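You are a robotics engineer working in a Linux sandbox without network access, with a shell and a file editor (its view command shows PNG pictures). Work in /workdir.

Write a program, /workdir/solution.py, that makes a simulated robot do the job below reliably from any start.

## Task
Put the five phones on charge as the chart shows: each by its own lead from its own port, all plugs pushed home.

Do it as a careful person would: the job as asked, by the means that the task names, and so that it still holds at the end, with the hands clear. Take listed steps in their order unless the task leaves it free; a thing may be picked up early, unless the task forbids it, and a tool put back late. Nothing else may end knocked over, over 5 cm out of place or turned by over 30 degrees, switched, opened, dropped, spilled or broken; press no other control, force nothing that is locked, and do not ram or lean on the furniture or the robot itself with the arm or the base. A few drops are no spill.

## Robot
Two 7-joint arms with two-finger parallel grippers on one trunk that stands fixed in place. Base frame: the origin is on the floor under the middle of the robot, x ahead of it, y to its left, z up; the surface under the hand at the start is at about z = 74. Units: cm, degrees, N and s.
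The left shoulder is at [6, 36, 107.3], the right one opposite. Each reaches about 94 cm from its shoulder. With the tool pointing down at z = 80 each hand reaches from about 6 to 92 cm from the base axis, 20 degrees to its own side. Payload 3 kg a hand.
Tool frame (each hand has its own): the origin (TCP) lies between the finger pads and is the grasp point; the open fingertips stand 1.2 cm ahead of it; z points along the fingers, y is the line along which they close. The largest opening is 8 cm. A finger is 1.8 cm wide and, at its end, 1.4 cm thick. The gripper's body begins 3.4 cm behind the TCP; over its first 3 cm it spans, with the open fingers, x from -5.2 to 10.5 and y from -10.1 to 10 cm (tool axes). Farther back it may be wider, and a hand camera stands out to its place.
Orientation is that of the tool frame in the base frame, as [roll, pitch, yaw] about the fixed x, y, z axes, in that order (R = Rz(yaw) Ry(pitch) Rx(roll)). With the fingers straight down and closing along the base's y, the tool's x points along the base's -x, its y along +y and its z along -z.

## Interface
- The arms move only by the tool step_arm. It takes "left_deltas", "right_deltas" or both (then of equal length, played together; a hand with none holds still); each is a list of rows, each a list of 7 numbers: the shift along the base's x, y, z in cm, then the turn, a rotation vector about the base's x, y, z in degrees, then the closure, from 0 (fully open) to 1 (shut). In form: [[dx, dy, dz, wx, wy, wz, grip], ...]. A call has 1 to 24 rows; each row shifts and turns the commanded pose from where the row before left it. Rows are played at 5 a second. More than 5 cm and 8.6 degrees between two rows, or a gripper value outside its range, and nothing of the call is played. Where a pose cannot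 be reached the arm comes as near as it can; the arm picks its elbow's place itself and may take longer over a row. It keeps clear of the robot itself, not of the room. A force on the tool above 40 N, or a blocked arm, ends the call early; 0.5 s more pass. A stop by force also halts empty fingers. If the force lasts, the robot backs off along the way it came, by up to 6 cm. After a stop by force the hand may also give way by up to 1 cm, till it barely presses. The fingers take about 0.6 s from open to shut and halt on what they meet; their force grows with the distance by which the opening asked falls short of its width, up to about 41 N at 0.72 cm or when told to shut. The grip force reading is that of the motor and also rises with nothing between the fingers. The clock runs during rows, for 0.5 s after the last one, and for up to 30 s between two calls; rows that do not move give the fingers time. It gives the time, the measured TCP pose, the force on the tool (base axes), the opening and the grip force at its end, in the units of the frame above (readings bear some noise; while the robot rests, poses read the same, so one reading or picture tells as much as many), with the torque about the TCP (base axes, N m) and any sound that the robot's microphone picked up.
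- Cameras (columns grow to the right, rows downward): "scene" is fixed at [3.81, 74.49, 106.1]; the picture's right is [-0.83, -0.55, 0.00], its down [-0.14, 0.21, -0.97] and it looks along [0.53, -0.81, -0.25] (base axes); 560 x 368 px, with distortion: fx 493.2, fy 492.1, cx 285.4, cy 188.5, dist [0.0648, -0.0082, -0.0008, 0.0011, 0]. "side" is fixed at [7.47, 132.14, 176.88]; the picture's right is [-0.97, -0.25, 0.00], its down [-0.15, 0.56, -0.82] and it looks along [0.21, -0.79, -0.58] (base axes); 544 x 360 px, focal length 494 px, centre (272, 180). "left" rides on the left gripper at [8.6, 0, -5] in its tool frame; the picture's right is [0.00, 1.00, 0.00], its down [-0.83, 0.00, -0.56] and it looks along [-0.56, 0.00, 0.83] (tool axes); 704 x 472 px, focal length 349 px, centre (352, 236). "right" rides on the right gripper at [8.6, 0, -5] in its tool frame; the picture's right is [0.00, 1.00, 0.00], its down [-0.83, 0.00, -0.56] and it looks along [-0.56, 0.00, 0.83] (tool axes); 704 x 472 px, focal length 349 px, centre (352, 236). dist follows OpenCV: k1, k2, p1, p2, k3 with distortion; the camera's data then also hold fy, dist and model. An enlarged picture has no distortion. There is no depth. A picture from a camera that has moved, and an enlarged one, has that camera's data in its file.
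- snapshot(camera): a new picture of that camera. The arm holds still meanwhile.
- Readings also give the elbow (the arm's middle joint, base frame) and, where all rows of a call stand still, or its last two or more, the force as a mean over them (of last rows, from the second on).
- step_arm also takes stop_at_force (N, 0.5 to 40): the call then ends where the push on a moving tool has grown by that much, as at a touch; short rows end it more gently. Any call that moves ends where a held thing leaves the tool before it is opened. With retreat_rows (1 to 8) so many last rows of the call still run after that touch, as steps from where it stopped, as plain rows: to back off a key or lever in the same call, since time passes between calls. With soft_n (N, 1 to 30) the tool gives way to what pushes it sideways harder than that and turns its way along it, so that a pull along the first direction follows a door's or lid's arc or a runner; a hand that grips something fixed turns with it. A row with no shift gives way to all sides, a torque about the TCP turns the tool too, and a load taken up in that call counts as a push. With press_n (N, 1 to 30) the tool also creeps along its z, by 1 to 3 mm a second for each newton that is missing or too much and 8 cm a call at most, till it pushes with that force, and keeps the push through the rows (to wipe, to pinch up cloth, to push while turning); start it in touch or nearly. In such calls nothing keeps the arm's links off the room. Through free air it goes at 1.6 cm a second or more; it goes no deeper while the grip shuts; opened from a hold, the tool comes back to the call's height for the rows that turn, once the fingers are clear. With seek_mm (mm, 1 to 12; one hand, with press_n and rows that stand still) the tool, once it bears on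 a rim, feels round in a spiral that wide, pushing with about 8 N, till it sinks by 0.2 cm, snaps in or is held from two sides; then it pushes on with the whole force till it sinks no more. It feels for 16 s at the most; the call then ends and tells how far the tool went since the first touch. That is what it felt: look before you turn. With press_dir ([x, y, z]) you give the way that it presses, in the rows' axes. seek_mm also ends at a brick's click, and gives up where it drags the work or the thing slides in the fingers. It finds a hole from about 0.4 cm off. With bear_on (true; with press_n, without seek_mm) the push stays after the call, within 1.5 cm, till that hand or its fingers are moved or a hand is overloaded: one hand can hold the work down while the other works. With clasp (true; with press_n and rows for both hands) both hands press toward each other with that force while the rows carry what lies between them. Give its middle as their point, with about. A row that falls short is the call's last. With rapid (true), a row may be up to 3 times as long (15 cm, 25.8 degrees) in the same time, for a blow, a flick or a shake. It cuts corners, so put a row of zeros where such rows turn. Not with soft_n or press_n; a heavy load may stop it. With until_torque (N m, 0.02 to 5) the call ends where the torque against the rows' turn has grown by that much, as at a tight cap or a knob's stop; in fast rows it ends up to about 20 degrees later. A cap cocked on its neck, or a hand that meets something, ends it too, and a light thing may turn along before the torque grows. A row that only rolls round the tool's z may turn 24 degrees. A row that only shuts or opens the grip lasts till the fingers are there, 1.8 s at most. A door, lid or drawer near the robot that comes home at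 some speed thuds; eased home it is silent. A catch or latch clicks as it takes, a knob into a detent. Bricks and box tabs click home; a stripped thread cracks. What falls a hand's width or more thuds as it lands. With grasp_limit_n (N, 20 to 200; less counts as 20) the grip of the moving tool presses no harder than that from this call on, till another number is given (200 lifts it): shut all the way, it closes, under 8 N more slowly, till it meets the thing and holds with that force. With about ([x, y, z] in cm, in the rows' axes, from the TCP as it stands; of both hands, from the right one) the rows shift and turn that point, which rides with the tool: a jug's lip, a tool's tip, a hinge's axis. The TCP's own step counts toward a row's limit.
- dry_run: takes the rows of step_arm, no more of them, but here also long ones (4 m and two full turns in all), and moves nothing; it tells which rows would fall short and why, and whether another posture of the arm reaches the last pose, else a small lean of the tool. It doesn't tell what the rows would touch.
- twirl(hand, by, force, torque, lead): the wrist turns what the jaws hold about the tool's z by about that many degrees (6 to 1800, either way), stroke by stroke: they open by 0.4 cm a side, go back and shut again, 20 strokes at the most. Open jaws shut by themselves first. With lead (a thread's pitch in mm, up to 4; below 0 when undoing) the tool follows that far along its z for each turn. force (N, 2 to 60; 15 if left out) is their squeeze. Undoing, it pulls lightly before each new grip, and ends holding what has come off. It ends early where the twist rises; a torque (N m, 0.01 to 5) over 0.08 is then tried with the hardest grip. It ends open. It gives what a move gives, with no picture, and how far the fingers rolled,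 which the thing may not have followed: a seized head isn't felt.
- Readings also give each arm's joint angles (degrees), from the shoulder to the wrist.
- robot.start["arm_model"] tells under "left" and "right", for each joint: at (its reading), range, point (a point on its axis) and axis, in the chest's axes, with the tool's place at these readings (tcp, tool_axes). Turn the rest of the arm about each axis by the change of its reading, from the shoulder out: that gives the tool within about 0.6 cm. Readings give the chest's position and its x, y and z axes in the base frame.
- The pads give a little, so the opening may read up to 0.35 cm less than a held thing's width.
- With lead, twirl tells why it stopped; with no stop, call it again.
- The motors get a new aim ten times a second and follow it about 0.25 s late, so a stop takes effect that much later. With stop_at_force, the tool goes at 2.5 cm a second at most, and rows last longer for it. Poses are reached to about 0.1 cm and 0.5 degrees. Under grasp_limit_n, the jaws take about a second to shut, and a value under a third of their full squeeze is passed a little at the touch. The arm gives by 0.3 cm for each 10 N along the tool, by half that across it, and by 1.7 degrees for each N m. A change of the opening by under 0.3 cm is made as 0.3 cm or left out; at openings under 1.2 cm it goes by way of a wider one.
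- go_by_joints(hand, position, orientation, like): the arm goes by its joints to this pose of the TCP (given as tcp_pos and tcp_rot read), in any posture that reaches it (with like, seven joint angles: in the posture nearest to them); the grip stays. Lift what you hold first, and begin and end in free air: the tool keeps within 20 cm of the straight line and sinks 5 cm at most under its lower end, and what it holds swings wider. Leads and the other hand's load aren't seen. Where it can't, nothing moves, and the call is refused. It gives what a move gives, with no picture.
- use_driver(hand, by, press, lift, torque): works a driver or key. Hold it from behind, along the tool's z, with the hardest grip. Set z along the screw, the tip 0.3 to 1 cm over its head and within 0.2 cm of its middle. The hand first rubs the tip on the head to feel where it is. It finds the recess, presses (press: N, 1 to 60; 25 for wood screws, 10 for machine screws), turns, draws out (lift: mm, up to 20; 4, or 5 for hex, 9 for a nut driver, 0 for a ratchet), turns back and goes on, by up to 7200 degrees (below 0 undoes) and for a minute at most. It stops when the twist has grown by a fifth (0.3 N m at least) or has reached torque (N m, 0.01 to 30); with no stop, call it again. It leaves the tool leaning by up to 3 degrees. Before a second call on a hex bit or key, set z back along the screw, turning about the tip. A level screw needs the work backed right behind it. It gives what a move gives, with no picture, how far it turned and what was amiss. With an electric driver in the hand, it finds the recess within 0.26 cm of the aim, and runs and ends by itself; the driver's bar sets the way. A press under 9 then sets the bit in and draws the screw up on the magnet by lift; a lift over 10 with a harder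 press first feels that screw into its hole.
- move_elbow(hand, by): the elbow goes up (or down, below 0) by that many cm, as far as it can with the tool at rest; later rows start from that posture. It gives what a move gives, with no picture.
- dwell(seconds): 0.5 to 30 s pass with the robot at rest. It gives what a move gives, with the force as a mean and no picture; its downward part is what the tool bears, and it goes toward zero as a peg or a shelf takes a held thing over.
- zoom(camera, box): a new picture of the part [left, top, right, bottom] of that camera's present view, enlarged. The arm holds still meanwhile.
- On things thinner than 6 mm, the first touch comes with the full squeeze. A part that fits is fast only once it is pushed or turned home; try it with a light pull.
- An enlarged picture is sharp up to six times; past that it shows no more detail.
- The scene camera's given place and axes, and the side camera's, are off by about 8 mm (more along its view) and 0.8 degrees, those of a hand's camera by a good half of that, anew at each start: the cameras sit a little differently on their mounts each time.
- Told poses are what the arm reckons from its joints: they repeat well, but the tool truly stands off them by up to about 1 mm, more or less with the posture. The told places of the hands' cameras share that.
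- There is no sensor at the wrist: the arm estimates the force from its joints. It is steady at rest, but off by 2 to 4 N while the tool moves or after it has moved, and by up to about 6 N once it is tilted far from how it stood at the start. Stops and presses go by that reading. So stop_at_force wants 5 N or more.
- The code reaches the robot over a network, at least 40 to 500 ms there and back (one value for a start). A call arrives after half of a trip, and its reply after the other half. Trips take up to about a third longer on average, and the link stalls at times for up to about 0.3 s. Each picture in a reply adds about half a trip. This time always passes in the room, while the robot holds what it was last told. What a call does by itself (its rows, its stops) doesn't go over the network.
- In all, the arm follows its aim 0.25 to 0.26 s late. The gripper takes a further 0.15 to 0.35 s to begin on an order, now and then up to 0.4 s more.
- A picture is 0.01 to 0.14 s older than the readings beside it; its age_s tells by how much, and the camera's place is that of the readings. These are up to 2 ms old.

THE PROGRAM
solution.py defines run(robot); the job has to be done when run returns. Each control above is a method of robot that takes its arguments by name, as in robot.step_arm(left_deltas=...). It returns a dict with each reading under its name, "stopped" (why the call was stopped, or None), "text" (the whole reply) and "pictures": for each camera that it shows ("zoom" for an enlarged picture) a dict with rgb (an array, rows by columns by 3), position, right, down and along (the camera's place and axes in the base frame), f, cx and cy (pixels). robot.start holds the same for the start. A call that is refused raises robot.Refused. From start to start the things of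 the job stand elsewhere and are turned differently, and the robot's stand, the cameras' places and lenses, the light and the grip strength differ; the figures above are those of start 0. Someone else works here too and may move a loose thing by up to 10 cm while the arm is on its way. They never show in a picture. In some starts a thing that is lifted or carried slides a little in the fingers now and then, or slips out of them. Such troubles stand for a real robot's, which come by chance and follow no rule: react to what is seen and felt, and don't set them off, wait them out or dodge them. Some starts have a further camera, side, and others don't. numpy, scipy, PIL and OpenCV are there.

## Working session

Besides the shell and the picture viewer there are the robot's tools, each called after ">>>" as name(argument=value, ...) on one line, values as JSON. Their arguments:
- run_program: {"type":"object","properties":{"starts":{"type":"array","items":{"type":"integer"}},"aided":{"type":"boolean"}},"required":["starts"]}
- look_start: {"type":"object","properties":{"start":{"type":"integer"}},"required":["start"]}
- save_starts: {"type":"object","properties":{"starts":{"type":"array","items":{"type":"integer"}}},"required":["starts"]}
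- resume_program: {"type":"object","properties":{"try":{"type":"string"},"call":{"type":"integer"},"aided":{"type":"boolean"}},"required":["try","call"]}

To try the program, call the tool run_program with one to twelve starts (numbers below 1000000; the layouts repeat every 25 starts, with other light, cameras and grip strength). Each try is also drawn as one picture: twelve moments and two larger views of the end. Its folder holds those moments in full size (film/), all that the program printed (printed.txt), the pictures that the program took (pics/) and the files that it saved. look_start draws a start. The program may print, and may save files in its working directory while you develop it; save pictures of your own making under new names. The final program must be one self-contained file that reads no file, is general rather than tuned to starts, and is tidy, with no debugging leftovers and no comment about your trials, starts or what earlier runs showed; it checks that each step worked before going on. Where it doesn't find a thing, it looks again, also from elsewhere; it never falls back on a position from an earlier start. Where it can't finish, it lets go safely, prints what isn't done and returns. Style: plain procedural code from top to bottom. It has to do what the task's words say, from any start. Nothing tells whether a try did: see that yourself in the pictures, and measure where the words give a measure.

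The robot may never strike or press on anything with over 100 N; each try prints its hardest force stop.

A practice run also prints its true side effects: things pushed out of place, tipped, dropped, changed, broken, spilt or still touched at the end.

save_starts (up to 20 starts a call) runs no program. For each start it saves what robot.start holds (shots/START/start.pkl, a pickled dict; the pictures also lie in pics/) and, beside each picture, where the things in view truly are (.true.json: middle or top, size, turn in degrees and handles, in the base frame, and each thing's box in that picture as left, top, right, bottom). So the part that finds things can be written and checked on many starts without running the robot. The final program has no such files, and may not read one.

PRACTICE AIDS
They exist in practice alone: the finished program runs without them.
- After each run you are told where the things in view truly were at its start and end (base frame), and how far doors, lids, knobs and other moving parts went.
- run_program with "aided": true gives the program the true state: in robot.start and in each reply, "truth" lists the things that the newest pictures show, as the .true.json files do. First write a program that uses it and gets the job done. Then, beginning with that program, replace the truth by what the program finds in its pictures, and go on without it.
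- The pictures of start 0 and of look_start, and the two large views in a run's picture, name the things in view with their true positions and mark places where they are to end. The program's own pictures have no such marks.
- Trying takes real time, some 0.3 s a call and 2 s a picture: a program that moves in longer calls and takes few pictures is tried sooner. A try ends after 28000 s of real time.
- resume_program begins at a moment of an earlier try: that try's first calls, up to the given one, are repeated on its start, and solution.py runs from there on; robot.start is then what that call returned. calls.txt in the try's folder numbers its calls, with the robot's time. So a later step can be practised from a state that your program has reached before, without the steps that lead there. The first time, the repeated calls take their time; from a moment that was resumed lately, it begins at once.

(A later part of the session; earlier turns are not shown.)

```bash
cd /workdir && grep -v -E "overview|RAISED" runs/022_start2319/log.txt | sed 's/  */ /g; s/array//g; s/stopped in row/row/; s/(the readings.*\[\x27work\x27,//' | cut -c1-170
```

```text
[33 37] BEFORE orange flat plug (([-3.5, 12.8, 0.5]), None, 90)
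[38 49] lower [-2.56 12.8 1.96 0. 12. 0. ] left 0.33
[40 54] STOPPED row 6 (left hand): the force on the tool passed its limit at 40 N  'slide'] [1.0, -0.5, 1.2] [0.4, 0.2, -0.1]
[40 56] slid [-8 0] left 0.03 dz [-9.28 0.03 -0.89] [1.0, -0.5, 1.2]
[42 58] AFTER (([-4.9, 13.2, 0.4]), None, 90)
[46 62] BEFORE pink flat plug (([-3. , 30.3, 0.4]), None, 90)
[52 73] lower [-3.99 30.3 1.8 0. 0. 0. ] left 0.34
[53 73] STOPPED row 20 (left hand): the force on the tool passed its limit at 40 N (the reading ['work', 'slide'] [0.4, 0.3, 2.2] [1.3, -0.7, -0.2]
[53 78] slid [-4 0] left 0.04 dz [-5.33 0.11 -0.9 ] [0.4, 0.3, 2.2]
[55 80] AFTER (([-3.9, 30.4, 0.4]), None, 90)
[59 84] BEFORE blue oval plug (([-11.6, 22.7, 0.4]), None, 90)
[65 95] lower [-11.59 22.7 1.7 0. 0. 0. ] left 0.33
[66 95] STOPPED row 24 (left hand): the force on the tool passed its limit at 40 N (the reading ['work', 'slide'] [1.3, 0.1, -0.2] [-0.3, -0.4, 1.2]
[66 101] slid [-4 4] left 0.03 dz [-4.87 4.94 -0.78] [1.3, 0.1, -0.2]
[68 102] AFTER (([-12.6, 23.6, 0.4]), None, 90)
[72 106] BEFORE orange oval plug (([-10. , -38.8, 0.4]), None, 90)
[78 119] lower [ -9.36 -38.8 1.95 0. 22. 0. ] left 0.32
[79 119] STOPPED row 20 (right hand): the force on the tool passed its limit at 40 N (the readin ['work', 'slide'] [1.4, -0.4, 0.6] [1.3, -1.2, 1.3]
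[79 123] slid [-4 0] left 0.02 dz [-5.43 0.08 -0.82] [1.3, -1.2, 1.3]
[81 126] AFTER (([-12.1, -38.6, 0.4]), None, 90)
[86 133] BEFORE blue flat plug (([-13.3, -29. , 0.4]), None, 90)
[92 145] lower [-13.29 -29. 1.8 0. 0. 0. ] left 0.35
[93 145] STOPPED row 22 (right hand): the force on the tool passed its limit at 40 N (the readin ['work', 'slide'] [0.8, -0.4, 1.7] [0.1, 0.6, -1.3]
[93 145] ELBOW right [18.19, -52.3, 132.89] [38.26, -45.52, 75.28]
[93 150] slid [ 0 -4] left 0.05 dz [ 0.11 -4.81 -0.87] [0.1, 0.6, -1.3]
[95 153] AFTER (([-13.1, -30.2, 0.4]), None, 90)
[100 159] BEFORE pink oval plug (([ -7.1, -21.9, 0.5]), None, 87)
[106 171] lower [ -7.09 -21.9 1.7 0. 0. 0. ] left 0.34
[107 171] STOPPED row 5 (right hand): the force on the tool passed its limit at 40 N (the reading ['work', 'slide'] [-0.1, -0.8, 1.2] [1.5, -0.2, -0.5]
[107 172] slid [-6 0] left 0.04 dz [-1.05 -0.1 0.01] [1.5, -0.2, -0.5]
[109 174] AFTER (([ -8.1, -22.1, 0.5]), None, 87)
```

```bash
cd /workdir; ls; wc -l src/*.py; cat src/a_head.py src/b_motion.py
```

```text
an1.py
an2.py
an3.py
an4.py
an5.py
an6.py
an7.py
base.py
build.py
dev.py
ed.py
exp1.py
exp2.py
exp3.py
exp4.py
geo.py
ih0.py
ih1.py
ih2.py
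ih3.py
lay.py
log.txt
mont.py
ov.py
pics
pk.py
runs
shots
solution.py
spy.py
src
src_v018
start0
sumry.py
t1.py
t2.py
tr.py
view
  134 src/a_head.py
  118 src/b_motion.py
  164 src/c_fixed.py
  130 src/d_leads.py
   71 src/d_plug_in_hand.py
  150 src/e_survey.py
  373 src/f_handle.py
   89 src/g_run.py
 1229 total
"""Puts five phones on charge as the chart shows. Units: cm, degrees, N; base frame."""
from collections import Counter
from types import SimpleNamespace

import cv2
import numpy as np
from scipy.ndimage import distance_transform_edt, median_filter
from scipy.optimize import linear_sum_assignment
from scipy.spatial.transform import Rotation

HANDS = ("left", "right")
SIDE = {"left": 1, "right": -1}
UP = np.array([0.0, 0.0, 1.0])

# The robot's hand, in its tool frame.
CAMERA_AT = np.array([8.6, 0.0, -5.05])
CAMERA_AXES = np.array([[0.0, 1.0, 0.0], [-0.8276, 0.0, -0.5613], [-0.5613, 0.0, 0.8276]])
SIGHT_LINE = np.array([-0.8, 0.0, 1.0, 0.0, 0.0, 0.0])
AXES = ("right", "down", "along")
TIP = 1.2
FULL_OPENING = 8.0
FINGER = ((0.0, 1.43), (1.8, 1.6), (2.5, 2.1), (3.5, 2.6), (4.6, 2.6))
SHOULDER, NEAREST, FARTHEST = (6.0, 36.0), 30.0, 78.0
PAD_DEPTH, PAD_EDGE_DEPTH, PAD_EDGE_DROP = 10.12, 9.6, 3.18

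# The things of the job.
TABLE = 74.0
SOCKET_Z = TABLE + 3.2
PHONE_TOP = TABLE + 3.9
CHARGER_TOP = TABLE + 5.4
PORT_PITCH = 3.6
CABLE = 0.38
BODY, BEVEL, CORNER = 2.4, 0.08, 0.26
SLEEVE, SLEEVE_RADIUS = 0.9, 0.235
PLUG_SCORE = 1.7
PLUGS = {"flat": dict(width=1.6, height=0.9, nose=0.9, held=1.485, hole=(1.34, 0.58), rim=0.06),
         "oval": dict(width=1.3, height=0.8, nose=0.7, held=1.19, hole=(0.98, 0.40), rim=0.06)}

# The way of working.
GRIP_BACK = 0.2
CARRY_Z = TABLE + 6.8
HOOK_PITCH = 22.0
PINCH_OPENING, LIGHT_PINCH = 1.7, 0.18
TRIES = 12
PROBES = ((0, 0.02), (0, 0.17), (0, -0.13), (0.12, 0.02), (-0.12, 0.02), (0, 0.32), (0, -0.28))

# Colours as (lightness, red against green, blue against yellow), in log ratios to the table top.
LEAD_TONES = {"blue": (0.04, -0.26, 0.60), "pink": (0.18, 0.28, 0.11), "white": (0.38, -0.04, 0.12),
              "orange": (-0.23, 0.55, -0.95), "green": (-0.09, -0.58, 0.23)}
PHONE_TONES = {"red": (-0.7, 0.99, -0.53), "teal": (-0.55, -0.95, 0.59), "yellow": (-0.35, 0.14, -1.31),
               "purple": (-0.55, 0.30, 0.67), "grey": (-0.13, -0.06, 0.17)}


# ---------------------------------------------------------------- geometry

def heading(yaw):
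    return np.array([np.cos(np.radians(yaw)), np.sin(np.radians(yaw)), 0.0])


def bearing(vector):
    return float(np.degrees(np.arctan2(vector[1], vector[0])))


def wrap(angle):
    return (angle + 180.0) % 360.0 - 180.0


def turned(yaw=0.0, pitch=0.0, roll=0.0):
    """Rotation of a thing whose x points along yaw and rises by pitch."""
    return Rotation.from_euler("xyz", [roll, -pitch, yaw], degrees=True)


def hand_turn(yaw=0.0, pitch=0.0, roll=0.0):
    """Tool rotation with the fingers down and the camera looking along yaw, turned as in turned()."""
    return turned(yaw, pitch, roll) * Rotation.from_euler("xyz", [180, 0, 180], degrees=True)


def pose_at(place, yaw=0.0, pitch=0.0, roll=0.0):
    """A pose, of a hand or of a plug: [x, y, z, yaw, pitch, roll]."""
    return np.array([*place, yaw, pitch, roll], float)


def raised(pose, z):
    return np.array([pose[0], pose[1], z, *pose[3:]])


def camera_over(place, pitch=-34.0):
    """Hand pose that puts its camera at place; by default the camera looks straight down."""
    return pose_at(np.asarray(place, float) - hand_turn(0.0, pitch).apply(CAMERA_AT), 0.0, pitch)


def project(pic, points):
    offset = np.asarray(points, float) - pic["position"]
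    depth = np.maximum(offset @ pic["along"], 1e-3)
    return np.stack([pic["cx"] + pic["f"] * (offset @ pic["right"]) / depth,
                     pic["cy"] + pic["f"] * (offset @ pic["down"]) / depth], -1)


def sample(image, pixels):
    """Image values at the given [column, row] places; nan outside the picture."""
    flat = np.asarray(pixels, np.float32).reshape(-1, 2)
    rows = np.zeros((-(-len(flat) // 1024) * 1024, 2), np.float32)
    rows[:len(flat)] = flat
    values = cv2.remap(image.astype(np.float32), rows.reshape(-1, 1024, 2), None, cv2.INTER_LINEAR,
                       borderMode=cv2.BORDER_CONSTANT, borderValue=(np.nan,) * 4)
    return values.reshape(len(rows), -1)[:len(flat)].reshape(np.shape(pixels)[:-1] + image.shape[2:])


def grid_points(xs, ys, z):
    x, y = np.meshgrid(xs, ys, indexing="ij")
    return np.dstack([x, y, np.full_like(x, z)])


def tones(rgb, table_rgb):
    ratio = np.log((np.asarray(rgb, np.float32) + 4) / (np.asarray(table_rgb, np.float32) + 4))
    red, green, blue = ratio[..., 0], ratio[..., 1], ratio[..., 2]
    return np.stack([(red + green + blue) / 3, red - green, blue - (red + green) / 2], -1)


def ramp(value, low, high):
    return np.clip((value - low) / (high - low), 0.0, 1.0)


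def hue_share(tone, wanted, spread=22.0):
    """How much of the wanted colour a pixel holds: 0 for the table or another hue, 1 for all of it."""
    strength = np.hypot(tone[..., 1], tone[..., 2]) / np.hypot(wanted[1], wanted[2])
    off = wrap(np.degrees(np.arctan2(tone[..., 2], tone[..., 1]) - np.arctan2(wanted[2], wanted[1])))
    return np.nan_to_num(np.minimum(strength, 1.0) * ramp(np.abs(off), spread + 6, spread - 6))


def table_colour(pic, near, far):
    """Colour of the table top between two values of x, below the camera."""
    strip = grid_points(np.linspace(near, far, 30), pic["position"][1] + np.linspace(-14, 14, 60), TABLE)
    return np.nanmedian(sample(pic["rgb"], project(pic, strip)).reshape(-1, 3), axis=0)


# ---------------------------------------------------------------- moving and looking

def tool_pose(place, turn):
    roll, drop, yaw = (turn * hand_turn().inv()).as_euler("xyz", degrees=True)
    return pose_at(place, yaw, -drop, roll)


def hand_pose(job, hand):
    return tool_pose(job.reading[hand + "_tcp_pos"],
                     Rotation.from_euler("xyz", job.reading[hand + "_tcp_rot"], degrees=True))


def from_shoulder(hand, points):
    return np.asarray(points)[..., :2] - [SHOULDER[0], SHOULDER[1] * SIDE[hand]]


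def kept_in_reach(hand, poses, nearest=NEAREST, farthest=FARTHEST):
    """The poses, shifted where need be into the ring round the shoulder in which the arm works at ease."""
    poses, offset = np.array(poses), from_shoulder(hand, poses)
    distance = np.linalg.norm(offset, axis=-1, keepdims=True)
    poses[..., :2] += offset * (np.clip(distance, nearest, farthest) / distance - 1)
    return poses


def rows_through(job, hand, goals, pace):
    """Rows that take a hand through the goal poses, at most pace cm each."""
    rows, start = [], hand_pose(job, hand)
    for goal in goals:
        ends = np.linalg.norm(from_shoulder(hand, [start, goal]), axis=1)
        for count in range(1, 1000):
            way = kept_in_reach(hand, np.linspace(start, goal, count + 1), min(*ends, NEAREST), max(*ends, FARTHEST))
            steps = np.diff(way, axis=0)
            if np.linalg.norm(steps[:, :3], axis=1).max() <= pace and np.abs(steps[0, 3:]).sum() <= 8.4:
                break
        for a, b in zip(way, way[1:]):
            turn = (hand_turn(*b[3:]) * hand_turn(*a[3:]).inv()).as_rotvec(degrees=True)
            rows.append([float(value) for value in (*(b[:3] - a[:3]), *turn, job.closure[hand])])
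        start = goal
    return rows


def still_row(job, hand):
    return [0.0] * 6 + [float(job.closure[hand])]


def play(job, rows, **options):
    """Plays the hands' rows together; True unless a call was stopped."""
    count = max(map(len, rows.values()))
    rows = {hand: own + [still_row(job, hand)] * (count - len(own)) for hand, own in rows.items()}
    for first in range(0, count, 24):
        job.reading = job.robot.step_arm(**{hand + "_deltas": own[first:first + 24] for hand, own in rows.items()},
                                         **options)
        if job.reading["stopped"]:
            return False
    return True


def stands_at(job, hand, pose):
    miss = hand_pose(job, hand) - pose
    return np.linalg.norm(miss[:3]) < 0.5 and np.abs(miss[3:]).max() < 3.0


def move(job, hand, *goals, pace=4.5, **options):
    """Moves a hand through the goal poses; True if it stands at the last one."""
    return play(job, {hand: rows_through(job, hand, goals, pace)}, **options) and stands_at(job, hand, goals[-1])


def move_both(job, poses):
    """Takes the hands to their poses, and brings an elbow that has swung aside back up."""
    for _ in range(3):
        play(job, {hand: rows_through(job, hand, [pose], 4.5) for hand, pose in poses.items()})
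        for hand, pose in poses.items():
            aside = heading(bearing(from_shoulder(hand, pose)) + 90)[:2]
            if abs(from_shoulder(hand, job.reading[hand + "_elbow"]) @ aside) > 9:
                job.reading = job.robot.move_elbow(hand=hand, by=30)
        if all(stands_at(job, hand, pose) for hand, pose in poses.items()):
            return


def shift(job, hand, way, pace, **options):
    """Shifts a hand in a straight line from where it stands; True unless the call was stopped."""
    return move(job, hand, hand_pose(job, hand) + np.r_[way, 0, 0, 0], pace=pace, **options)


def set_opening(job, hand, opening):
    """Opens or shuts the fingers where they are; gives the opening that they come to."""
    job.closure[hand] = 1.0 - opening / FULL_OPENING
    play(job, {hand: [still_row(job, hand)]})
    return job.reading[hand + "_gripper_width"]


def picture(job, hand, held=False):
    """A picture of a hand's camera with its mount error taken out; with held, enlarged about the fingertips."""
    if held:
        f, cx, cy = (job.lens[hand][key] for key in ("f", "cx", "cy"))
        box = [int(value) for value in (cx - 0.42 * f, cy + 0.11 * f, cx + 0.42 * f, cy + 0.67 * f)]
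        pic = job.robot.zoom(camera=hand, box=box)["pictures"]["zoom"]
    else:
        pic = job.robot.snapshot(camera=hand)["pictures"][hand]
    turn = Rotation.from_matrix(np.array([pic[axis] for axis in AXES]).T @ CAMERA_AXES)
    pose = tool_pose(pic["position"] - turn.apply(CAMERA_AT), turn)
    return corrected(dict(pic, table=job.table[hand], pose=pose), job.mount[hand])


def corrected(pic, error):
    right, down, along = (np.asarray(pic[axis], float) for axis in AXES)
    return dict(pic, position=pic["position"] + error[0] * right + error[1] * down + error[2] * along,
                right=right + error[3] * down, down=down - error[3] * right, along=along)


def pad_pictures(job, hand):
    """Enlarged pictures of a hand's two open pads."""
    f, cx, cy = (job.lens[hand][key] for key in ("f", "cx", "cy"))
    boxes = [[cx + middle * f - 0.26 * f, cy + 0.24 * f, cx + middle * f + 0.26 * f, cy + 0.59 * f]
             for middle in (-0.42, 0.42)]
    return [job.robot.zoom(camera=hand, box=[int(value) for value in box])["pictures"]["zoom"] for box in boxes]
```

```bash
cd /workdir; cat src/e_survey.py src/g_run.py
```

```text
# ---------------------------------------------------------------- getting to know the bench

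def overview_poses(job):
    """Poses from which the two hand cameras see the table in front of the phones between them."""
    return {hand: camera_over([job.front - 15, job.middle + 22 * SIDE[hand], TABLE + 36], -25.0) for hand in HANDS}


def park(job, hand):
    """Takes a hand up and aside, so that the other one has the whole table."""
    move(job, hand, pose_at([50.0, SIDE[hand] * max(32.0, SIDE[hand] * job.middle + 30), TABLE + 52]))


def look_from(job, poses):
    for hand in poses:
        job.closure[hand] = 0.0
    move_both(job, poses)
    return [picture(job, hand) for hand in poses]


def note_phones(job, found):
    job.phones.update(found)
    places = np.array(list(job.phones.values()))
    job.front = float(np.median(places[:, 0]))
    job.middle = float(places[:, 1].min() + places[:, 1].max()) / 2


def first_look(job):
    """Finds the phones roughly, from wherever the bench stands; True if all were seen."""
    for x, y, pitch in ((50, 0, 0), (50, 0, -14), (54, 8, 0), (54, -8, 0), (50, 8, -14), (50, -8, -14)):
        poses = {hand: pose_at([x, y + 21 * SIDE[hand] - 2, TABLE + 31], 0, pitch) for hand in HANDS}
        pics = look_from(job, poses)
        for hand, pic in zip(HANDS, pics):
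            job.table[hand] = pic["table"] = table_colour(pic, 44, 50)
        found = find_phones(pics)
        if found:
            note_phones(job, found)
        if len(job.phones) == len(PHONE_TONES):
            return True
    return False


def calibrate_cameras(job):
    for shift in (0, -3, 2):
        missing = [hand for hand in HANDS if not job.mount[hand].any()]
        if not missing:
            return
        move_both(job, {hand: camera_over([job.front - 20 + shift, job.middle + (22 + shift) * SIDE[hand], TABLE + 28])
                        for hand in missing})
        for hand in missing:
            error = mount_error(*pad_pictures(job, hand))
            if error is not None:
                job.mount[hand] = error


def sight(pic, place, kind, search):
    """A socket's place made exact from a picture of its face; None if its hole isn't clear."""
    for _ in range(2):
        point, clarity = sight_socket(pic, place, kind, search)
        place = at_height(pic, point, SOCKET_Z)
    return place if clarity > 1.4 else None


def survey_phones(job):
    """Finds the phones' sockets from above and then from the front; True if all were seen."""
    pics = look_from(job, overview_poses(job))
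    for hand, pic in zip(HANDS, pics):
        job.table[hand] = pic["table"] = table_colour(pic, job.front - 24, job.front - 6)
    job.edge = max(table_edge(pic, job.front) for pic in pics)
    note_phones(job, find_phones(pics))
    wanted = set(job.phones)
    for back, aside in ((5, 0), (7, 3), (7, -3)):
        groups = {hand: [name for name in wanted if (job.phones[name][1] - job.middle) * SIDE[hand] > 0]
                  for hand in HANDS}
        poses = {hand: pose_at([job.front - back, np.mean([job.phones[name][1] for name in names]) + aside,
                                TABLE + 11], 0, 20) for hand, names in groups.items() if names}
        for hand, pic in zip(poses, look_from(job, poses)):
            for name in groups[hand]:
                place = sight(pic, job.phones[name], "oval", 0.7)
                if place is not None:
                    note_phones(job, {name: place})
                    wanted.remove(name)
        if not wanted:
            break
    return not wanted


def survey_charger(job):
    """Finds the ports in the widest gap between the phones, and reads the chart behind them."""
    ys = np.sort([place[1] for place in job.phones.values()])
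    gap = np.argmax(np.diff(ys))
    middle = (ys[gap] + ys[gap + 1]) / 2
    hand, other = HANDS if middle > 0 else HANDS[::-1]
    move(job, other, raised(hand_pose(job, other), TABLE + 20))
    park(job, other)
    for back, aside in ((5, 0), (7, 2), (4, -2)):
        pic, = look_from(job, {hand: pose_at([job.front - back, middle + aside, TABLE + 12], 0, 20)})
        rough = find_ports(pic, job.front, middle)
        if rough is not None:
            exact = [sight(pic, place, "flat", 0.4) for place in rough]
            misses = [place - guess for place, guess in zip(exact, rough) if place is not None]
            job.ports = rough + (np.median(misses, axis=0) if len(misses) > 2 else 0)
            break
    for back, z, pitch in ((10, 32, 33), (6, 34, 30), (14, 33, 36), (8, 29, 38)):
        pic, = look_from(job, {hand: camera_over([job.front - back, middle, TABLE + z], pitch)})
        job.chart = read_chart(pic)
        if job.chart:
            break
    return job.ports is not None and job.chart is not None


def survey(job):
    """Finds every socket, and which end of which lead belongs in it; gives what wasn't found, if anything."""
    if not first_look(job):
        return "the five phones"
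    calibrate_cameras(job)
    survey_phones(job)
    if not survey_charger(job):
        return "the charger's ports or the chart"
    for port, (lead, phone) in zip(job.ports, job.chart):
        job.sockets[lead, "flat"], job.sockets[lead, "oval"] = port, job.phones[phone]
    return None


def overview(job):
    """Checks the seated plugs; gives a map of the table in front of the phones, with the loose plugs on it."""
    poses = overview_poses(job)
    lower_hand = min(HANDS, key=lambda hand: hand_pose(job, hand)[2])
    move(job, lower_hand, poses[lower_hand])
    pics = look_from(job, poses)
    for end in job.snapped:
        shares = [share for share in (seated_share(job, pic, end) for pic in pics) if share is not None]
        if shares and max(shares) < 0.3:
            job.seated.discard(end)
        elif shares and max(shares) > 0.6:
            job.seated.add(end)
    view = top_view(job, pics, [job.edge, job.middle - 54], [job.front + 3, job.middle + 54], 0.1)
    view.plugs = find_plugs(view)
    return view


def seated_share(job, pic, end):
    """How much of the lead's colour a picture shows where its plug's body belongs; None if that is out of view."""
    body = laid_out(job.sockets[end] + [-1.4, 0, 0.3], 0, np.linspace(-0.6, 0.6, 7), np.linspace(-0.3, 0.3, 5))
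    table = laid_out(job.sockets[end] * [1, 1, 0] + [-3, 0, TABLE], 0, np.linspace(-3, 0, 15), np.linspace(-5, 5, 40))
    body, table = (sample(pic["rgb"], project(pic, points)).reshape(-1, 3) for points in (body, table))
    if np.isnan(table).any() or np.isnan(body).any():
        return None
    return np.mean(lead_shares(tones(body, np.median(table, axis=0)))[end[0]] > 0.4)


# ---------------------------------------------------------------- the job

def loose_plugs(job, view):
    """The plug on the table that each end which isn't seated yet most likely is."""
    matched = {}
    for lead in LEAD_TONES:
        kinds = [kind for kind in PLUGS if (lead, kind) not in job.seated]
        plugs = [plug for plug in view.plugs if plug.lead == lead][:len(kinds)]
        if plugs:
            misfit = [[(plug.width - PLUGS[kind]["width"]) ** 2 * (plug.width > 1.05) for kind in kinds] for plug in plugs]
            for i, j in zip(*linear_sum_assignment(misfit)):
                matched[lead, kinds[j]] = plugs[i]
    return matched


def stray_point(job, view, lead):
    """The point of a lead that lies farthest out of the open table, where a hidden plug will be."""
    points = view.points[cv2.blur(view.shares[lead].astype(np.float32), (3, 3)) > 0.55]
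    for end in job.seated:
        if end[0] == lead:
            points = points[np.linalg.norm(points - job.sockets[end], axis=1) > 9]
    if not len(points):
        return None
    return points[np.argmax(np.max([points[:, 0] - job.front, job.edge - points[:, 0],
                                    np.abs(points[:, 1] - job.middle) - 54], axis=0))]


def choose_end(job, plugs):
    """The end to work on, and whether it may go in yet: a plug on which the next cable would lie comes first."""
    waiting = [end for end in job.sockets if end not in job.seated and job.tries[end] < TRIES]
    first = min(waiting, key=lambda end: rank(job, end) + 0.4 * max(job.tries[end] - 3, 0))
    if first[1] == "oval" and first in plugs:
        for end in waiting:
            if end != first and end in plugs and job.tries[end] < 3 and in_wake(job, first, plugs[end].place):
                return end, outward_of(job, end, plugs[first].place) < -8
    return first, True


def next_step(job, view):
    """Works on the end whose turn it is: plugs it in, or brings it to where it can be taken."""
    plugs = loose_plugs(job, view)
    end, seat = choose_end(job, plugs)
    job.tries[end] += 1
    plug, hands = plugs.get(end), []
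    if plug is not None and end not in job.hemmed_in:
        socket = pose_at(job.sockets[end])
        holds = {hand: plug_hold(job, view, plug, hand) for hand in hands_for(plug.place, socket)}
        hands = sorted((hand for hand in holds if holds[hand]),
                       key=lambda hand: (not holds[hand].forward, not within_reach(job, hand, socket)))
    job.hemmed_in.discard(end)
    if hands:
        take_turn(job, view, end, plug, hands[0], seat)
        return
    near = plug.place if plug is not None else stray_point(job, view, end[0])
    if near is not None:
        drag_cable(job, view, end, near)


def new_job(robot):
    job = SimpleNamespace(robot=robot, reading=robot.start, chance=np.random.default_rng(0), lens={}, table={},
                          closure={}, mount={}, phones={}, ports=None, chart=None, sockets={}, seated=set(),
                          snapped=set(), tries=Counter(), hemmed_in=set(), drops={hand: [] for hand in HANDS})
    for hand in HANDS:
        pic = robot.start["pictures"][hand]
        job.lens[hand] = dict(f=pic["f"], cx=pic["cx"], cy=pic["cy"])
        job.closure[hand], job.mount[hand], job.table[hand] = 0.0, np.zeros(4), None
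    return job


def work(job):
    while True:
        view = overview(job)
        if all(end in job.seated or job.tries[end] >= TRIES for end in job.sockets):
            return
        next_step(job, view)


def run(robot):
    job = new_job(robot)
    missing = survey(job)
    if missing:
        print(f"Not done: no phone is on charge, because I could not find {missing}.")
        return
    work(job)
    for lead, kind in job.sockets:
        if (lead, kind) not in job.seated:
            print(f"Not done: the {kind} plug of the {lead} lead is not in its socket.")
```

```bash
cd /workdir; cat src/f_handle.py
```

```text
# ---------------------------------------------------------------- planning a hold

def hand_outline(opening):
    """Points on the fingers and on the underside of the gripper's body and camera, in the tool frame."""
    fingers = [(x, sign * y, TIP - back) for back, thick in FINGER for x in (-0.95, 0, 0.95) for sign in (-1, 1)
               for y in opening / 2 + np.linspace(0, thick, 3)]
    body = [(x, y, -3.4) for x in np.linspace(-5.2, 3.5, 7) for y in np.linspace(-10.1, 10.1, 13)]
    camera = [(x, y, -3.7) for x in (5, 7, 9, 10.5) for y in (-3, 0, 3)]
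    return np.array(fingers + body + camera)


def clearance(job, pose, opening):
    """Least distance of the hand from the fixtures and the seated plugs as it comes to pose along its fingers."""
    boxes = np.array(list(fixture_boxes(job)) + [seated_box(job, end, 3.0) for end in job.seated])
    turn = hand_turn(*pose[3:])
    points = np.concatenate([turn.apply(hand_outline(opening) - [0, 0, back]) for back in range(6)]) + pose[:3]
    boxes = boxes[(boxes[:, 0] < points.max(0) + 1).all(1) & (boxes[:, 1] > points.min(0) - 1).all(1)]
    outside = np.maximum(np.maximum(boxes[:, None, 0] - points, points - boxes[:, None, 1]), 0)
    return np.linalg.norm(outside, axis=2).min(initial=1.0)


def within_reach(job, hand, pose, spare=0.0):
    """Whether a hand can work at pose with its fingers down, and keep off the room's walls."""
    offset = from_shoulder(hand, pose)
    return (NEAREST + spare < np.linalg.norm(offset) < FARTHEST - spare and abs(pose[1] - job.middle) < 50
            and -160 < SIDE[hand] * (pose[3] - bearing(offset)) < 140)


def foreign(view, lead, points):
    """Share of the given points that other leads cover."""
    return np.mean(np.max([read_map(view, share, points) for name, share in view.shares.items() if name != lead],
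                          axis=0) > 0.55)


def touches_plugs(plugs, pose, opening):
    """Whether fingers that come down at pose and shut would meet one of the plugs."""
    for plug in plugs:
        offset = laid_out(plug.place, plug.yaw, np.linspace(-1.8, 2.0, 9), [-plug.width / 2, plug.width / 2]) - pose[:3]
        along, across = np.abs(offset @ heading(pose[3])), np.abs(offset @ heading(pose[3] + 90))
        if ((along < 1.05) & (across < opening / 2 + 1.55)).any():
            return True
    return False


def plug_hold(job, view, plug, hand):
    """Hand pose and opening with which to take a plug by its sides, or None if something is in the way."""
    if foreign(view, plug.lead, laid_out(plug.place, plug.yaw, np.linspace(-1.1, 1.1, 23), [-0.15, 0, 0.15])) > 0.08:
        return None
    others = [other for other in view.plugs if np.linalg.norm(other.place - plug.place) > 0.8]
    for yaw in (plug.yaw, wrap(plug.yaw + 180)):
        for spare, roll in ((1.0, 0), (0.6, 0), (0.6, 5), (0.6, -5)):
            pose, opening = pose_at(plug.place - GRIP_BACK * heading(plug.yaw), yaw, 0, roll), plug.width + spare
            pose[2] = TABLE + TIP + 0.1 + (opening / 2 + FINGER[0][1]) * np.sin(np.radians(abs(roll)))
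            if (within_reach(job, hand, pose) and clearance(job, pose, opening) > 0.2
                    and not touches_plugs(others, pose, opening)):
                return SimpleNamespace(pose=pose, opening=opening, forward=yaw == plug.yaw)
    return None


def cable_spots(view, lead):
    """Points along the bare, fairly straight stretches of a lead, each with the cable's heading there."""
    own = view.points[view.shares[lead] > 0.5]
    spots, free = [], np.ones(len(own), bool)
    for plug in view.plugs:
        free &= np.linalg.norm(own - plug.place, axis=1) > 3.0
    while free.any():
        distance = np.linalg.norm(own - own[free.argmax()], axis=1)
        free &= distance > 0.7
        near = own[distance < 1.3]
        if len(near) * view.step ** 2 > 0.4:
            spread, axes = np.linalg.eigh(np.cov(near[:, :2].T))
            if spread[0] < 0.2 ** 2 and spread[1] > 0.55 ** 2:
                spots.append((near.mean(0), bearing(axes[:, 1])))
    return spots


def cable_hold(job, view, lead, near):
    """The best way to get at a lead's cable close to the point near: pinched, or hooked from behind."""
    options = []
    for place, yaw in cable_spots(view, lead):
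        cost = np.linalg.norm(place - near) + job.chance.uniform(0, 2)
        crowd = foreign(view, lead, laid_out(place, yaw, np.linspace(-1, 1, 9), np.linspace(-2.3, 2.3, 31)))
        for turn in (yaw, wrap(yaw + 180)):
            options.append((cost + 100 * crowd + abs(turn) / 60, "pinch", raised(pose_at(place, turn), TABLE + TIP)))
        if place[0] > job.front - 4.5 and abs(heading(yaw)[1]) > 0.7:
            for beyond in (0.9, 0.6, 0.35):
                heel = np.array([place[0] + beyond, place[1], TABLE])
                pose = pose_at(heel - hand_turn(0, HOOK_PITCH).apply([0.9, 0, TIP]), 0, HOOK_PITCH)
                options.append((cost + 12 - 6 * beyond, "hook", pose))
    for _, way, pose in sorted(options, key=lambda option: option[0]):
        opening = PINCH_OPENING if way == "pinch" else 0.0
        hands = [hand for hand in hands_for(pose) if within_reach(job, hand, pose)]
        if hands and clearance(job, pose, opening) > 0.15 and not touches_plugs(view.plugs, pose, opening):
            return SimpleNamespace(hand=hands[0], way=way, pose=pose, opening=opening)
    return None


def hands_for(*poses):
    """The hands, the one on whose side the poses lie first."""
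    return HANDS if sum(pose[1] for pose in poses) > 0 else HANDS[::-1]


def rank(job, end):
    """Order of work, which keeps seated leads off loose plugs and from being wound round one another."""
    phone = job.sockets[end[0], "oval"][1] - job.ports[:, 1].mean()
    if end[1] == "oval":
        return (1 if phone > 0 else 3) + abs(phone) / 200
    return (2 if phone > 0 else 0) - np.sign(phone) * (job.sockets[end][1] - job.ports[:, 1].mean()) / 100


def outward_of(job, end, points):
    """How far points close to the phones lie outward of a socket; -inf for those that lie farther off."""
    socket = job.sockets[end]
    aside = (points[..., 1] - socket[1]) * np.sign(socket[1] - job.ports[:, 1].mean())
    return np.where(points[..., 0] > socket[0] - 13, aside, -np.inf)


def in_wake(job, end, points):
    """Whether points lie where a cable comes down on the table from its socket."""
    return np.abs(outward_of(job, end, points) + 2.5) < 5.5


def clear_place(job, view, end, near, hand, lead_by=np.zeros(3)):
    """A free patch of table for a plug, close to near; hand gets there, or lead_by away from there, and it can be
    taken from there to its socket."""
    taken = np.max([share for name, share in view.shares.items() if name != end[0]], axis=0) > 0.55
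    points = view.points[::5, ::5]
    room = distance_transform_edt(~taken)[::5, ::5] * view.step
    distance = np.linalg.norm(points[..., :2] - near[:2], axis=2)
    crossed = distance * read_map(view, taken, np.linspace(near[:3], points, 50)[8:]).mean(0)
    score = np.minimum(room, 3.0) - 0.1 * distance - 0.5 * crossed + job.chance.uniform(0, 0.4, room.shape)
    score -= 9 * ((points[..., 0] > job.front - 6) | (points[..., 0] < job.edge + 5))
    for other in job.sockets:
        if other in job.seated or rank(job, other) < rank(job, end):
            score -= 3 * in_wake(job, other, points)
        if other in job.seated and other[0] == end[0]:
            score -= 9 * (np.linalg.norm(points - job.sockets[other], axis=2) > 38)
    takers = [one for one in HANDS if within_reach(job, one, pose_at(job.sockets[end]))]
    places = points.reshape(-1, 3)[np.argsort(-score.ravel())]
    return next((place for place in places if within_reach(job, hand, pose_at(place + lead_by))
                 and any(within_reach(job, one, pose_at(place), 3.0) for one in takers)), places[0])


# ---------------------------------------------------------------- handling

def approach(job, hand, pose, opening):
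    """Parks the other hand and brings this one from above to pose; True if it got there."""
    park(job, HANDS[hand == "left"])
    job.closure[hand] = 1.0 - opening / FULL_OPENING
    return move(job, hand, raised(pose, pose[2] + 7), pose)


def lower(job, hand, pose):
    """Brings the fingers down along their length to pose, or to what they touch before; gives the height left."""
    inward = np.r_[hand_turn(*pose[3:]).apply([0, 0, 1]), 0, 0, 0]
    if not move(job, hand, pose - 5.5 * inward):
        return np.inf
    if clearance(job, pose, FULL_OPENING * (1 - job.closure[hand])) > 0.8:
        move(job, hand, pose - 2.0 * inward, pace=2.0)
    move(job, hand, pose - 0.9 * inward, pace=0.5, stop_at_force=9)
    move(job, hand, pose, pace=0.2, stop_at_force=6)
    return hand_pose(job, hand)[2] - pose[2]


def withdraw(job, hand):
    """Takes the hand up along its fingers, clear of everything on the table."""
    pose = hand_pose(job, hand)
    inward = np.r_[hand_turn(*pose[3:]).apply([0, 0, 1]), 0, 0, 0]
    clear = pose - max(TABLE + 8 - pose[2], 0) * inward
    move(job, hand, clear, pose_at([clear[0], clear[1], TABLE + 16], clear[3]), pace=3.0)


def let_go(job, hand, back=0.0):
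    """Opens the fingers a little and takes the hand away, at first by so many cm toward the robot."""
    set_opening(job, hand, max(job.reading[hand + "_gripper_width"] + 0.6, 1.4))
    if back:
        shift(job, hand, [-back, 0, 0], 0.5)
    withdraw(job, hand)


def held_kind(width, slack):
    """Which kind of plug the fingers hold squarely by its sides at this opening, if any."""
    return next((kind for kind, size in PLUGS.items() if abs(width - size["held"]) < slack), None)


def grip_plug(job, hand, hold):
    """Shuts the fingers on a plug, higher up if a cable or the table spoils the hold; gives their opening."""
    width = set_opening(job, hand, 0.0)
    for _ in range(2):
        if held_kind(width, 0.035) or width < 1.0:
            break
        set_opening(job, hand, hold.opening)
        move(job, hand, raised(hold.pose, TABLE + TIP + CABLE + 0.04))
        width = set_opening(job, hand, 0.0)
    return width


def carry(job, hand, goal):
    """Carries what the hand holds over the other leads to above goal; True if it still holds it."""
    width, start = job.reading[hand + "_gripper_width"], raised(hand_pose(job, hand), CARRY_Z)
    goal = raised(goal, CARRY_Z)
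    way = [start] + [np.r_[min(pose[0], job.front - 6), pose[1:4], 0, 0] for pose in (start, goal)] + [goal]
    return move(job, hand, *way, pace=2.5) and abs(job.reading[hand + "_gripper_width"] - width) < 0.2


def lay_down(job, hand, place, yaw):
    """Puts the held plug on the table."""
    goal = pose_at([place[0], place[1], TABLE + TIP + 0.1], yaw)
    if carry(job, hand, goal) and move(job, hand, raised(goal, goal[2] + 2.5), pace=2.0):
        move(job, hand, goal, pace=0.3, stop_at_force=7)
    let_go(job, hand)


def draw_pinched(job, view, end, near, hand, start):
    """Slides a pinched cable a little along itself, then lifts it over to free table."""
    away = 4.0 * (start[:3] - near) * [1, 1, 0] / np.linalg.norm(start[:2] - near[:2])
    lead_by = (start[:3] - near) * [1, 1, 0]
    drawn = raised(start + np.r_[min(away[0], 0), away[1], 0, 0, 0, 0], start[2] + 0.7)
    goal = raised(pose_at(clear_place(job, view, end, near + away, hand, lead_by) + lead_by, start[3]), start[2] + 0.7)
    for pose in (drawn, goal):
        pose[0] = np.clip(pose[0], job.edge + 3, job.front - 6)
    way = [drawn, raised(0.7 * drawn + 0.3 * goal, start[2] + 2.5), raised(goal, start[2] + 2.5), goal]
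    way = [pose for pose in kept_in_reach(hand, way) if clearance(job, pose, PINCH_OPENING) > 0.2]
    move(job, hand, raised(start, drawn[2]), *way, pace=0.5, stop_at_force=9)


def drag_cable(job, view, end, near):
    """Draws a lead, by its cable, toward free table, so that the plug at near can be taken."""
    hold = cable_hold(job, view, end[0], near)
    if hold is None:
        return
    hand, start = hold.hand, hold.pose
    if approach(job, hand, raised(start, TABLE + 9), hold.opening) and lower(job, hand, start - [0, 0, 0.15, 0, 0, 0]) < 0.8:
        start = raised(start, hand_pose(job, hand)[2] + 0.06)
        if hold.way == "hook":
            move(job, hand, start, start - [start[0] - job.front + 7, 0, 0, 0, 0, 0], pace=0.5, stop_at_force=15)
        elif move(job, hand, start) and set_opening(job, hand, LIGHT_PINCH) < 0.55:
            draw_pinched(job, view, end, near, hand, start)
    if hold.way == "pinch":
        set_opening(job, hand, hold.opening)
    withdraw(job, hand)


def flatten(job, hand, view, lead, hold):
    """Lets go of a plug that lies askew and strokes it sideways under the shut fingertips, which tips it flat."""
    over = raised(hold.pose * [1, 1, 1, 1, 0, 0], TABLE + 4.4)
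    sides = [sign * heading(over[3] + 90) for sign in (-1, 1)]
    sides = [side for side in sides if clearance(job, raised(over + np.r_[1.7 * side, 0, 0, 0], TABLE + 1.8), 0) > 0.3]
    if not sides:
        return False
    side = min(sides, key=lambda side: job.chance.uniform(0, 0.15) + foreign(
        view, lead, laid_out(over[:3] + 1.8 * side, over[3], np.linspace(-2, 2, 21), np.linspace(-1.3, 1.3, 14))))
    set_opening(job, hand, hold.opening)
    move(job, hand, raised(hand_pose(job, hand), over[2]), over - np.r_[0.5 * side, 0, 0, 0])
    set_opening(job, hand, 0.0)
    shift(job, hand, -2.6 * UP, 0.15, stop_at_force=5)
    shift(job, hand, 2.2 * side, 0.12, press_n=6)
    withdraw(job, hand)
    return True


def measure_hold(job, hand, kind):
    """Pose in the fingers of a plug gripped on the table, and the camera's error in it; None if it lies askew."""
    pic = picture(job, hand, held=True)
    held, pose = fit_held_plug(pic, pic, kind), pic["pose"]
    drop = TABLE + PLUGS[kind]["height"] / 2 - pose[2] - held[2]
    if abs(held[4]) < 2.1 and abs(drop) < 0.3:
        job.drops[hand].append(drop)
        error = drop * SIGHT_LINE
    else:
        error = np.median(job.drops[hand] or [0.0]) * SIGHT_LINE
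    level = abs(held[4]) < 10 and abs(held[5] + pose[5]) < 12 and abs(held[1]) < 0.17 and abs(drop) < 0.6
    return (held + error, error) if level else None


def pick_up(job, hand, hold):
    """Grips a plug; gives its kind if it is held by its sides, and what measure_hold makes of a forward hold."""
    for last in (False, True):
        kind = held_kind(grip_plug(job, hand, hold), 0.08)
        measured = measure_hold(job, hand, kind) if kind and hold.forward else None
        if last or measured is None or 0.0 < measured[0][0] < 0.7:
            break
        better = hold.pose + np.r_[(measured[0][0] - 0.3) * heading(hold.pose[3]), 0, 0, 0]
        if clearance(job, better, hold.opening) < 0.15:
            break
        set_opening(job, hand, hold.opening)
        hold.pose = better
        move(job, hand, raised(better, hand_pose(job, hand)[2]), pace=0.5)
    return kind, measured


def push(job, hand, depth, force):
    """Pushes the held plug straight ahead until it meets that force; True if it snapped home."""
    shift(job, hand, [depth, 0, 0], 0.1, stop_at_force=force)
    return "snap" in str(job.reading.get("heard"))


def aim(job, hand, end, ready, known, error):
    """Looks at the held plug and its socket; gives the hand's pose with the plug's nose at the hole, or None."""
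    move(job, hand, ready + [-0.6, 0, 0.5, 0, 0, 0], pace=1.5)
    first = picture(job, hand, held=True)
    move(job, hand, ready, pace=1.5)
    pic = picture(job, hand, held=True)
    held = fit_held_plug(first, pic, end[1]) + error
    slid = held - known
    if abs(slid[:3] @ [0.55, 0, 0.83]) < 0.05 and np.linalg.norm(slid[:3]) < 0.25 and abs(slid[4]) < 1.6:
        held[[0, 2, 4]] = known[[0, 2, 4]]
    if not (-0.25 < held[0] < 1.0 and -1.45 < held[2] < 0 and abs(held[4]) < 13 and abs(held[5]) < 12):
        return None
    point, clarity = sight_socket(pic, job.sockets[end], end[1], 0.35)
    hole = np.array(job.sockets[end])
    if clarity > 1.8:
        hole[1] = point[1]
    middle = hole - (BODY / 2 + PLUGS[end[1]]["nose"]) * heading(0)
    return pose_at(middle - turned(0, -held[4]).apply(held[:3]), 0, -held[4]) + hand_pose(job, hand) - pic["pose"]


def plug_in(job, hand, end, held, error):
    """Takes the held plug to its socket and pushes it home; True if it snapped in."""
    nose = PLUGS[end[1]]["nose"]
    ready = pose_at(job.sockets[end] - [held[0] + BODY / 2 + nose + 1.3, 0, held[2]])
    if not carry(job, hand, ready - [0.8, 0, 0, 0, 0, 0]):
        return False
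    for aside, rise in PROBES:
        touch = aim(job, hand, end, ready, held, error)
        if touch is None or not held_kind(job.reading[hand + "_gripper_width"], 0.1):
            return False
        move(job, hand, touch + [-0.45, aside, rise, 0, 0, 0], pace=1.0)
        if push(job, hand, 2.3, 20) or (hand_pose(job, hand)[0] - touch[0] > 0.17 and push(job, hand, 1.5, 30)):
            job.snapped.add(end)
            job.seated.add(end)
            return True
        shift(job, hand, [touch[0] - 0.6 - hand_pose(job, hand)[0], 0, 0], 0.5)
    return False


def take_turn(job, view, end, plug, hand, seat):
    """Looks closely at a plug and picks it up; plugs it in if seat, else lays it where it is easy to take."""
    lead, hold = end[0], plug_hold(job, view, plug, hand)
    look = pose_at([*(hold.pose[:3] + 4.0 * heading(hold.pose[3]))[:2], TABLE + 8.6], hold.pose[3])
    if not approach(job, hand, kept_in_reach(hand, look), hold.opening):
        job.hemmed_in.add(end)
        return withdraw(job, hand)
    close = top_view(job, [picture(job, hand)], plug.place - 7, plug.place + 7, 0.05)
    close.plugs = find_plugs(close)
    plug = next((seen for seen in close.plugs if seen.lead == lead and np.linalg.norm(seen.place - plug.place) < 2), None)
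    if plug is None:
        return withdraw(job, hand)
    hold = plug_hold(job, close, plug, hand)
    if hold is not None:
        job.closure[hand] = 1.0 - hold.opening / FULL_OPENING
    if hold is None or lower(job, hand, hold.pose) > 0.45:
        job.hemmed_in.add(end)
        return withdraw(job, hand)
    kind, measured = pick_up(job, hand, hold)
    if job.reading[hand + "_gripper_width"] < 0.55:
        return let_go(job, hand)
    if kind is None or (hold.forward and measured is None):
        if job.tries[end] % 3 == 0:
            job.hemmed_in.add(end)
        if flatten(job, hand, close, lead, hold):
            return None
    end = (lead, kind or end[1])
    seat = seat and measured and end not in job.seated and within_reach(job, hand, pose_at(job.sockets[end]))
    if seat and plug_in(job, hand, end, *measured):
        return let_go(job, hand, 0.4)
    if job.reading[hand + "_gripper_width"] < 0.55:
        return let_go(job, hand)
    place = clear_place(job, view, end, hand_pose(job, hand)[:3], hand)
    outward = np.clip(bearing(place - [job.edge, job.middle, 0]), -80, 80)
    return lay_down(job, hand, place, outward if hold.forward else np.sign(hold.pose[3] or 1) * 100)
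```

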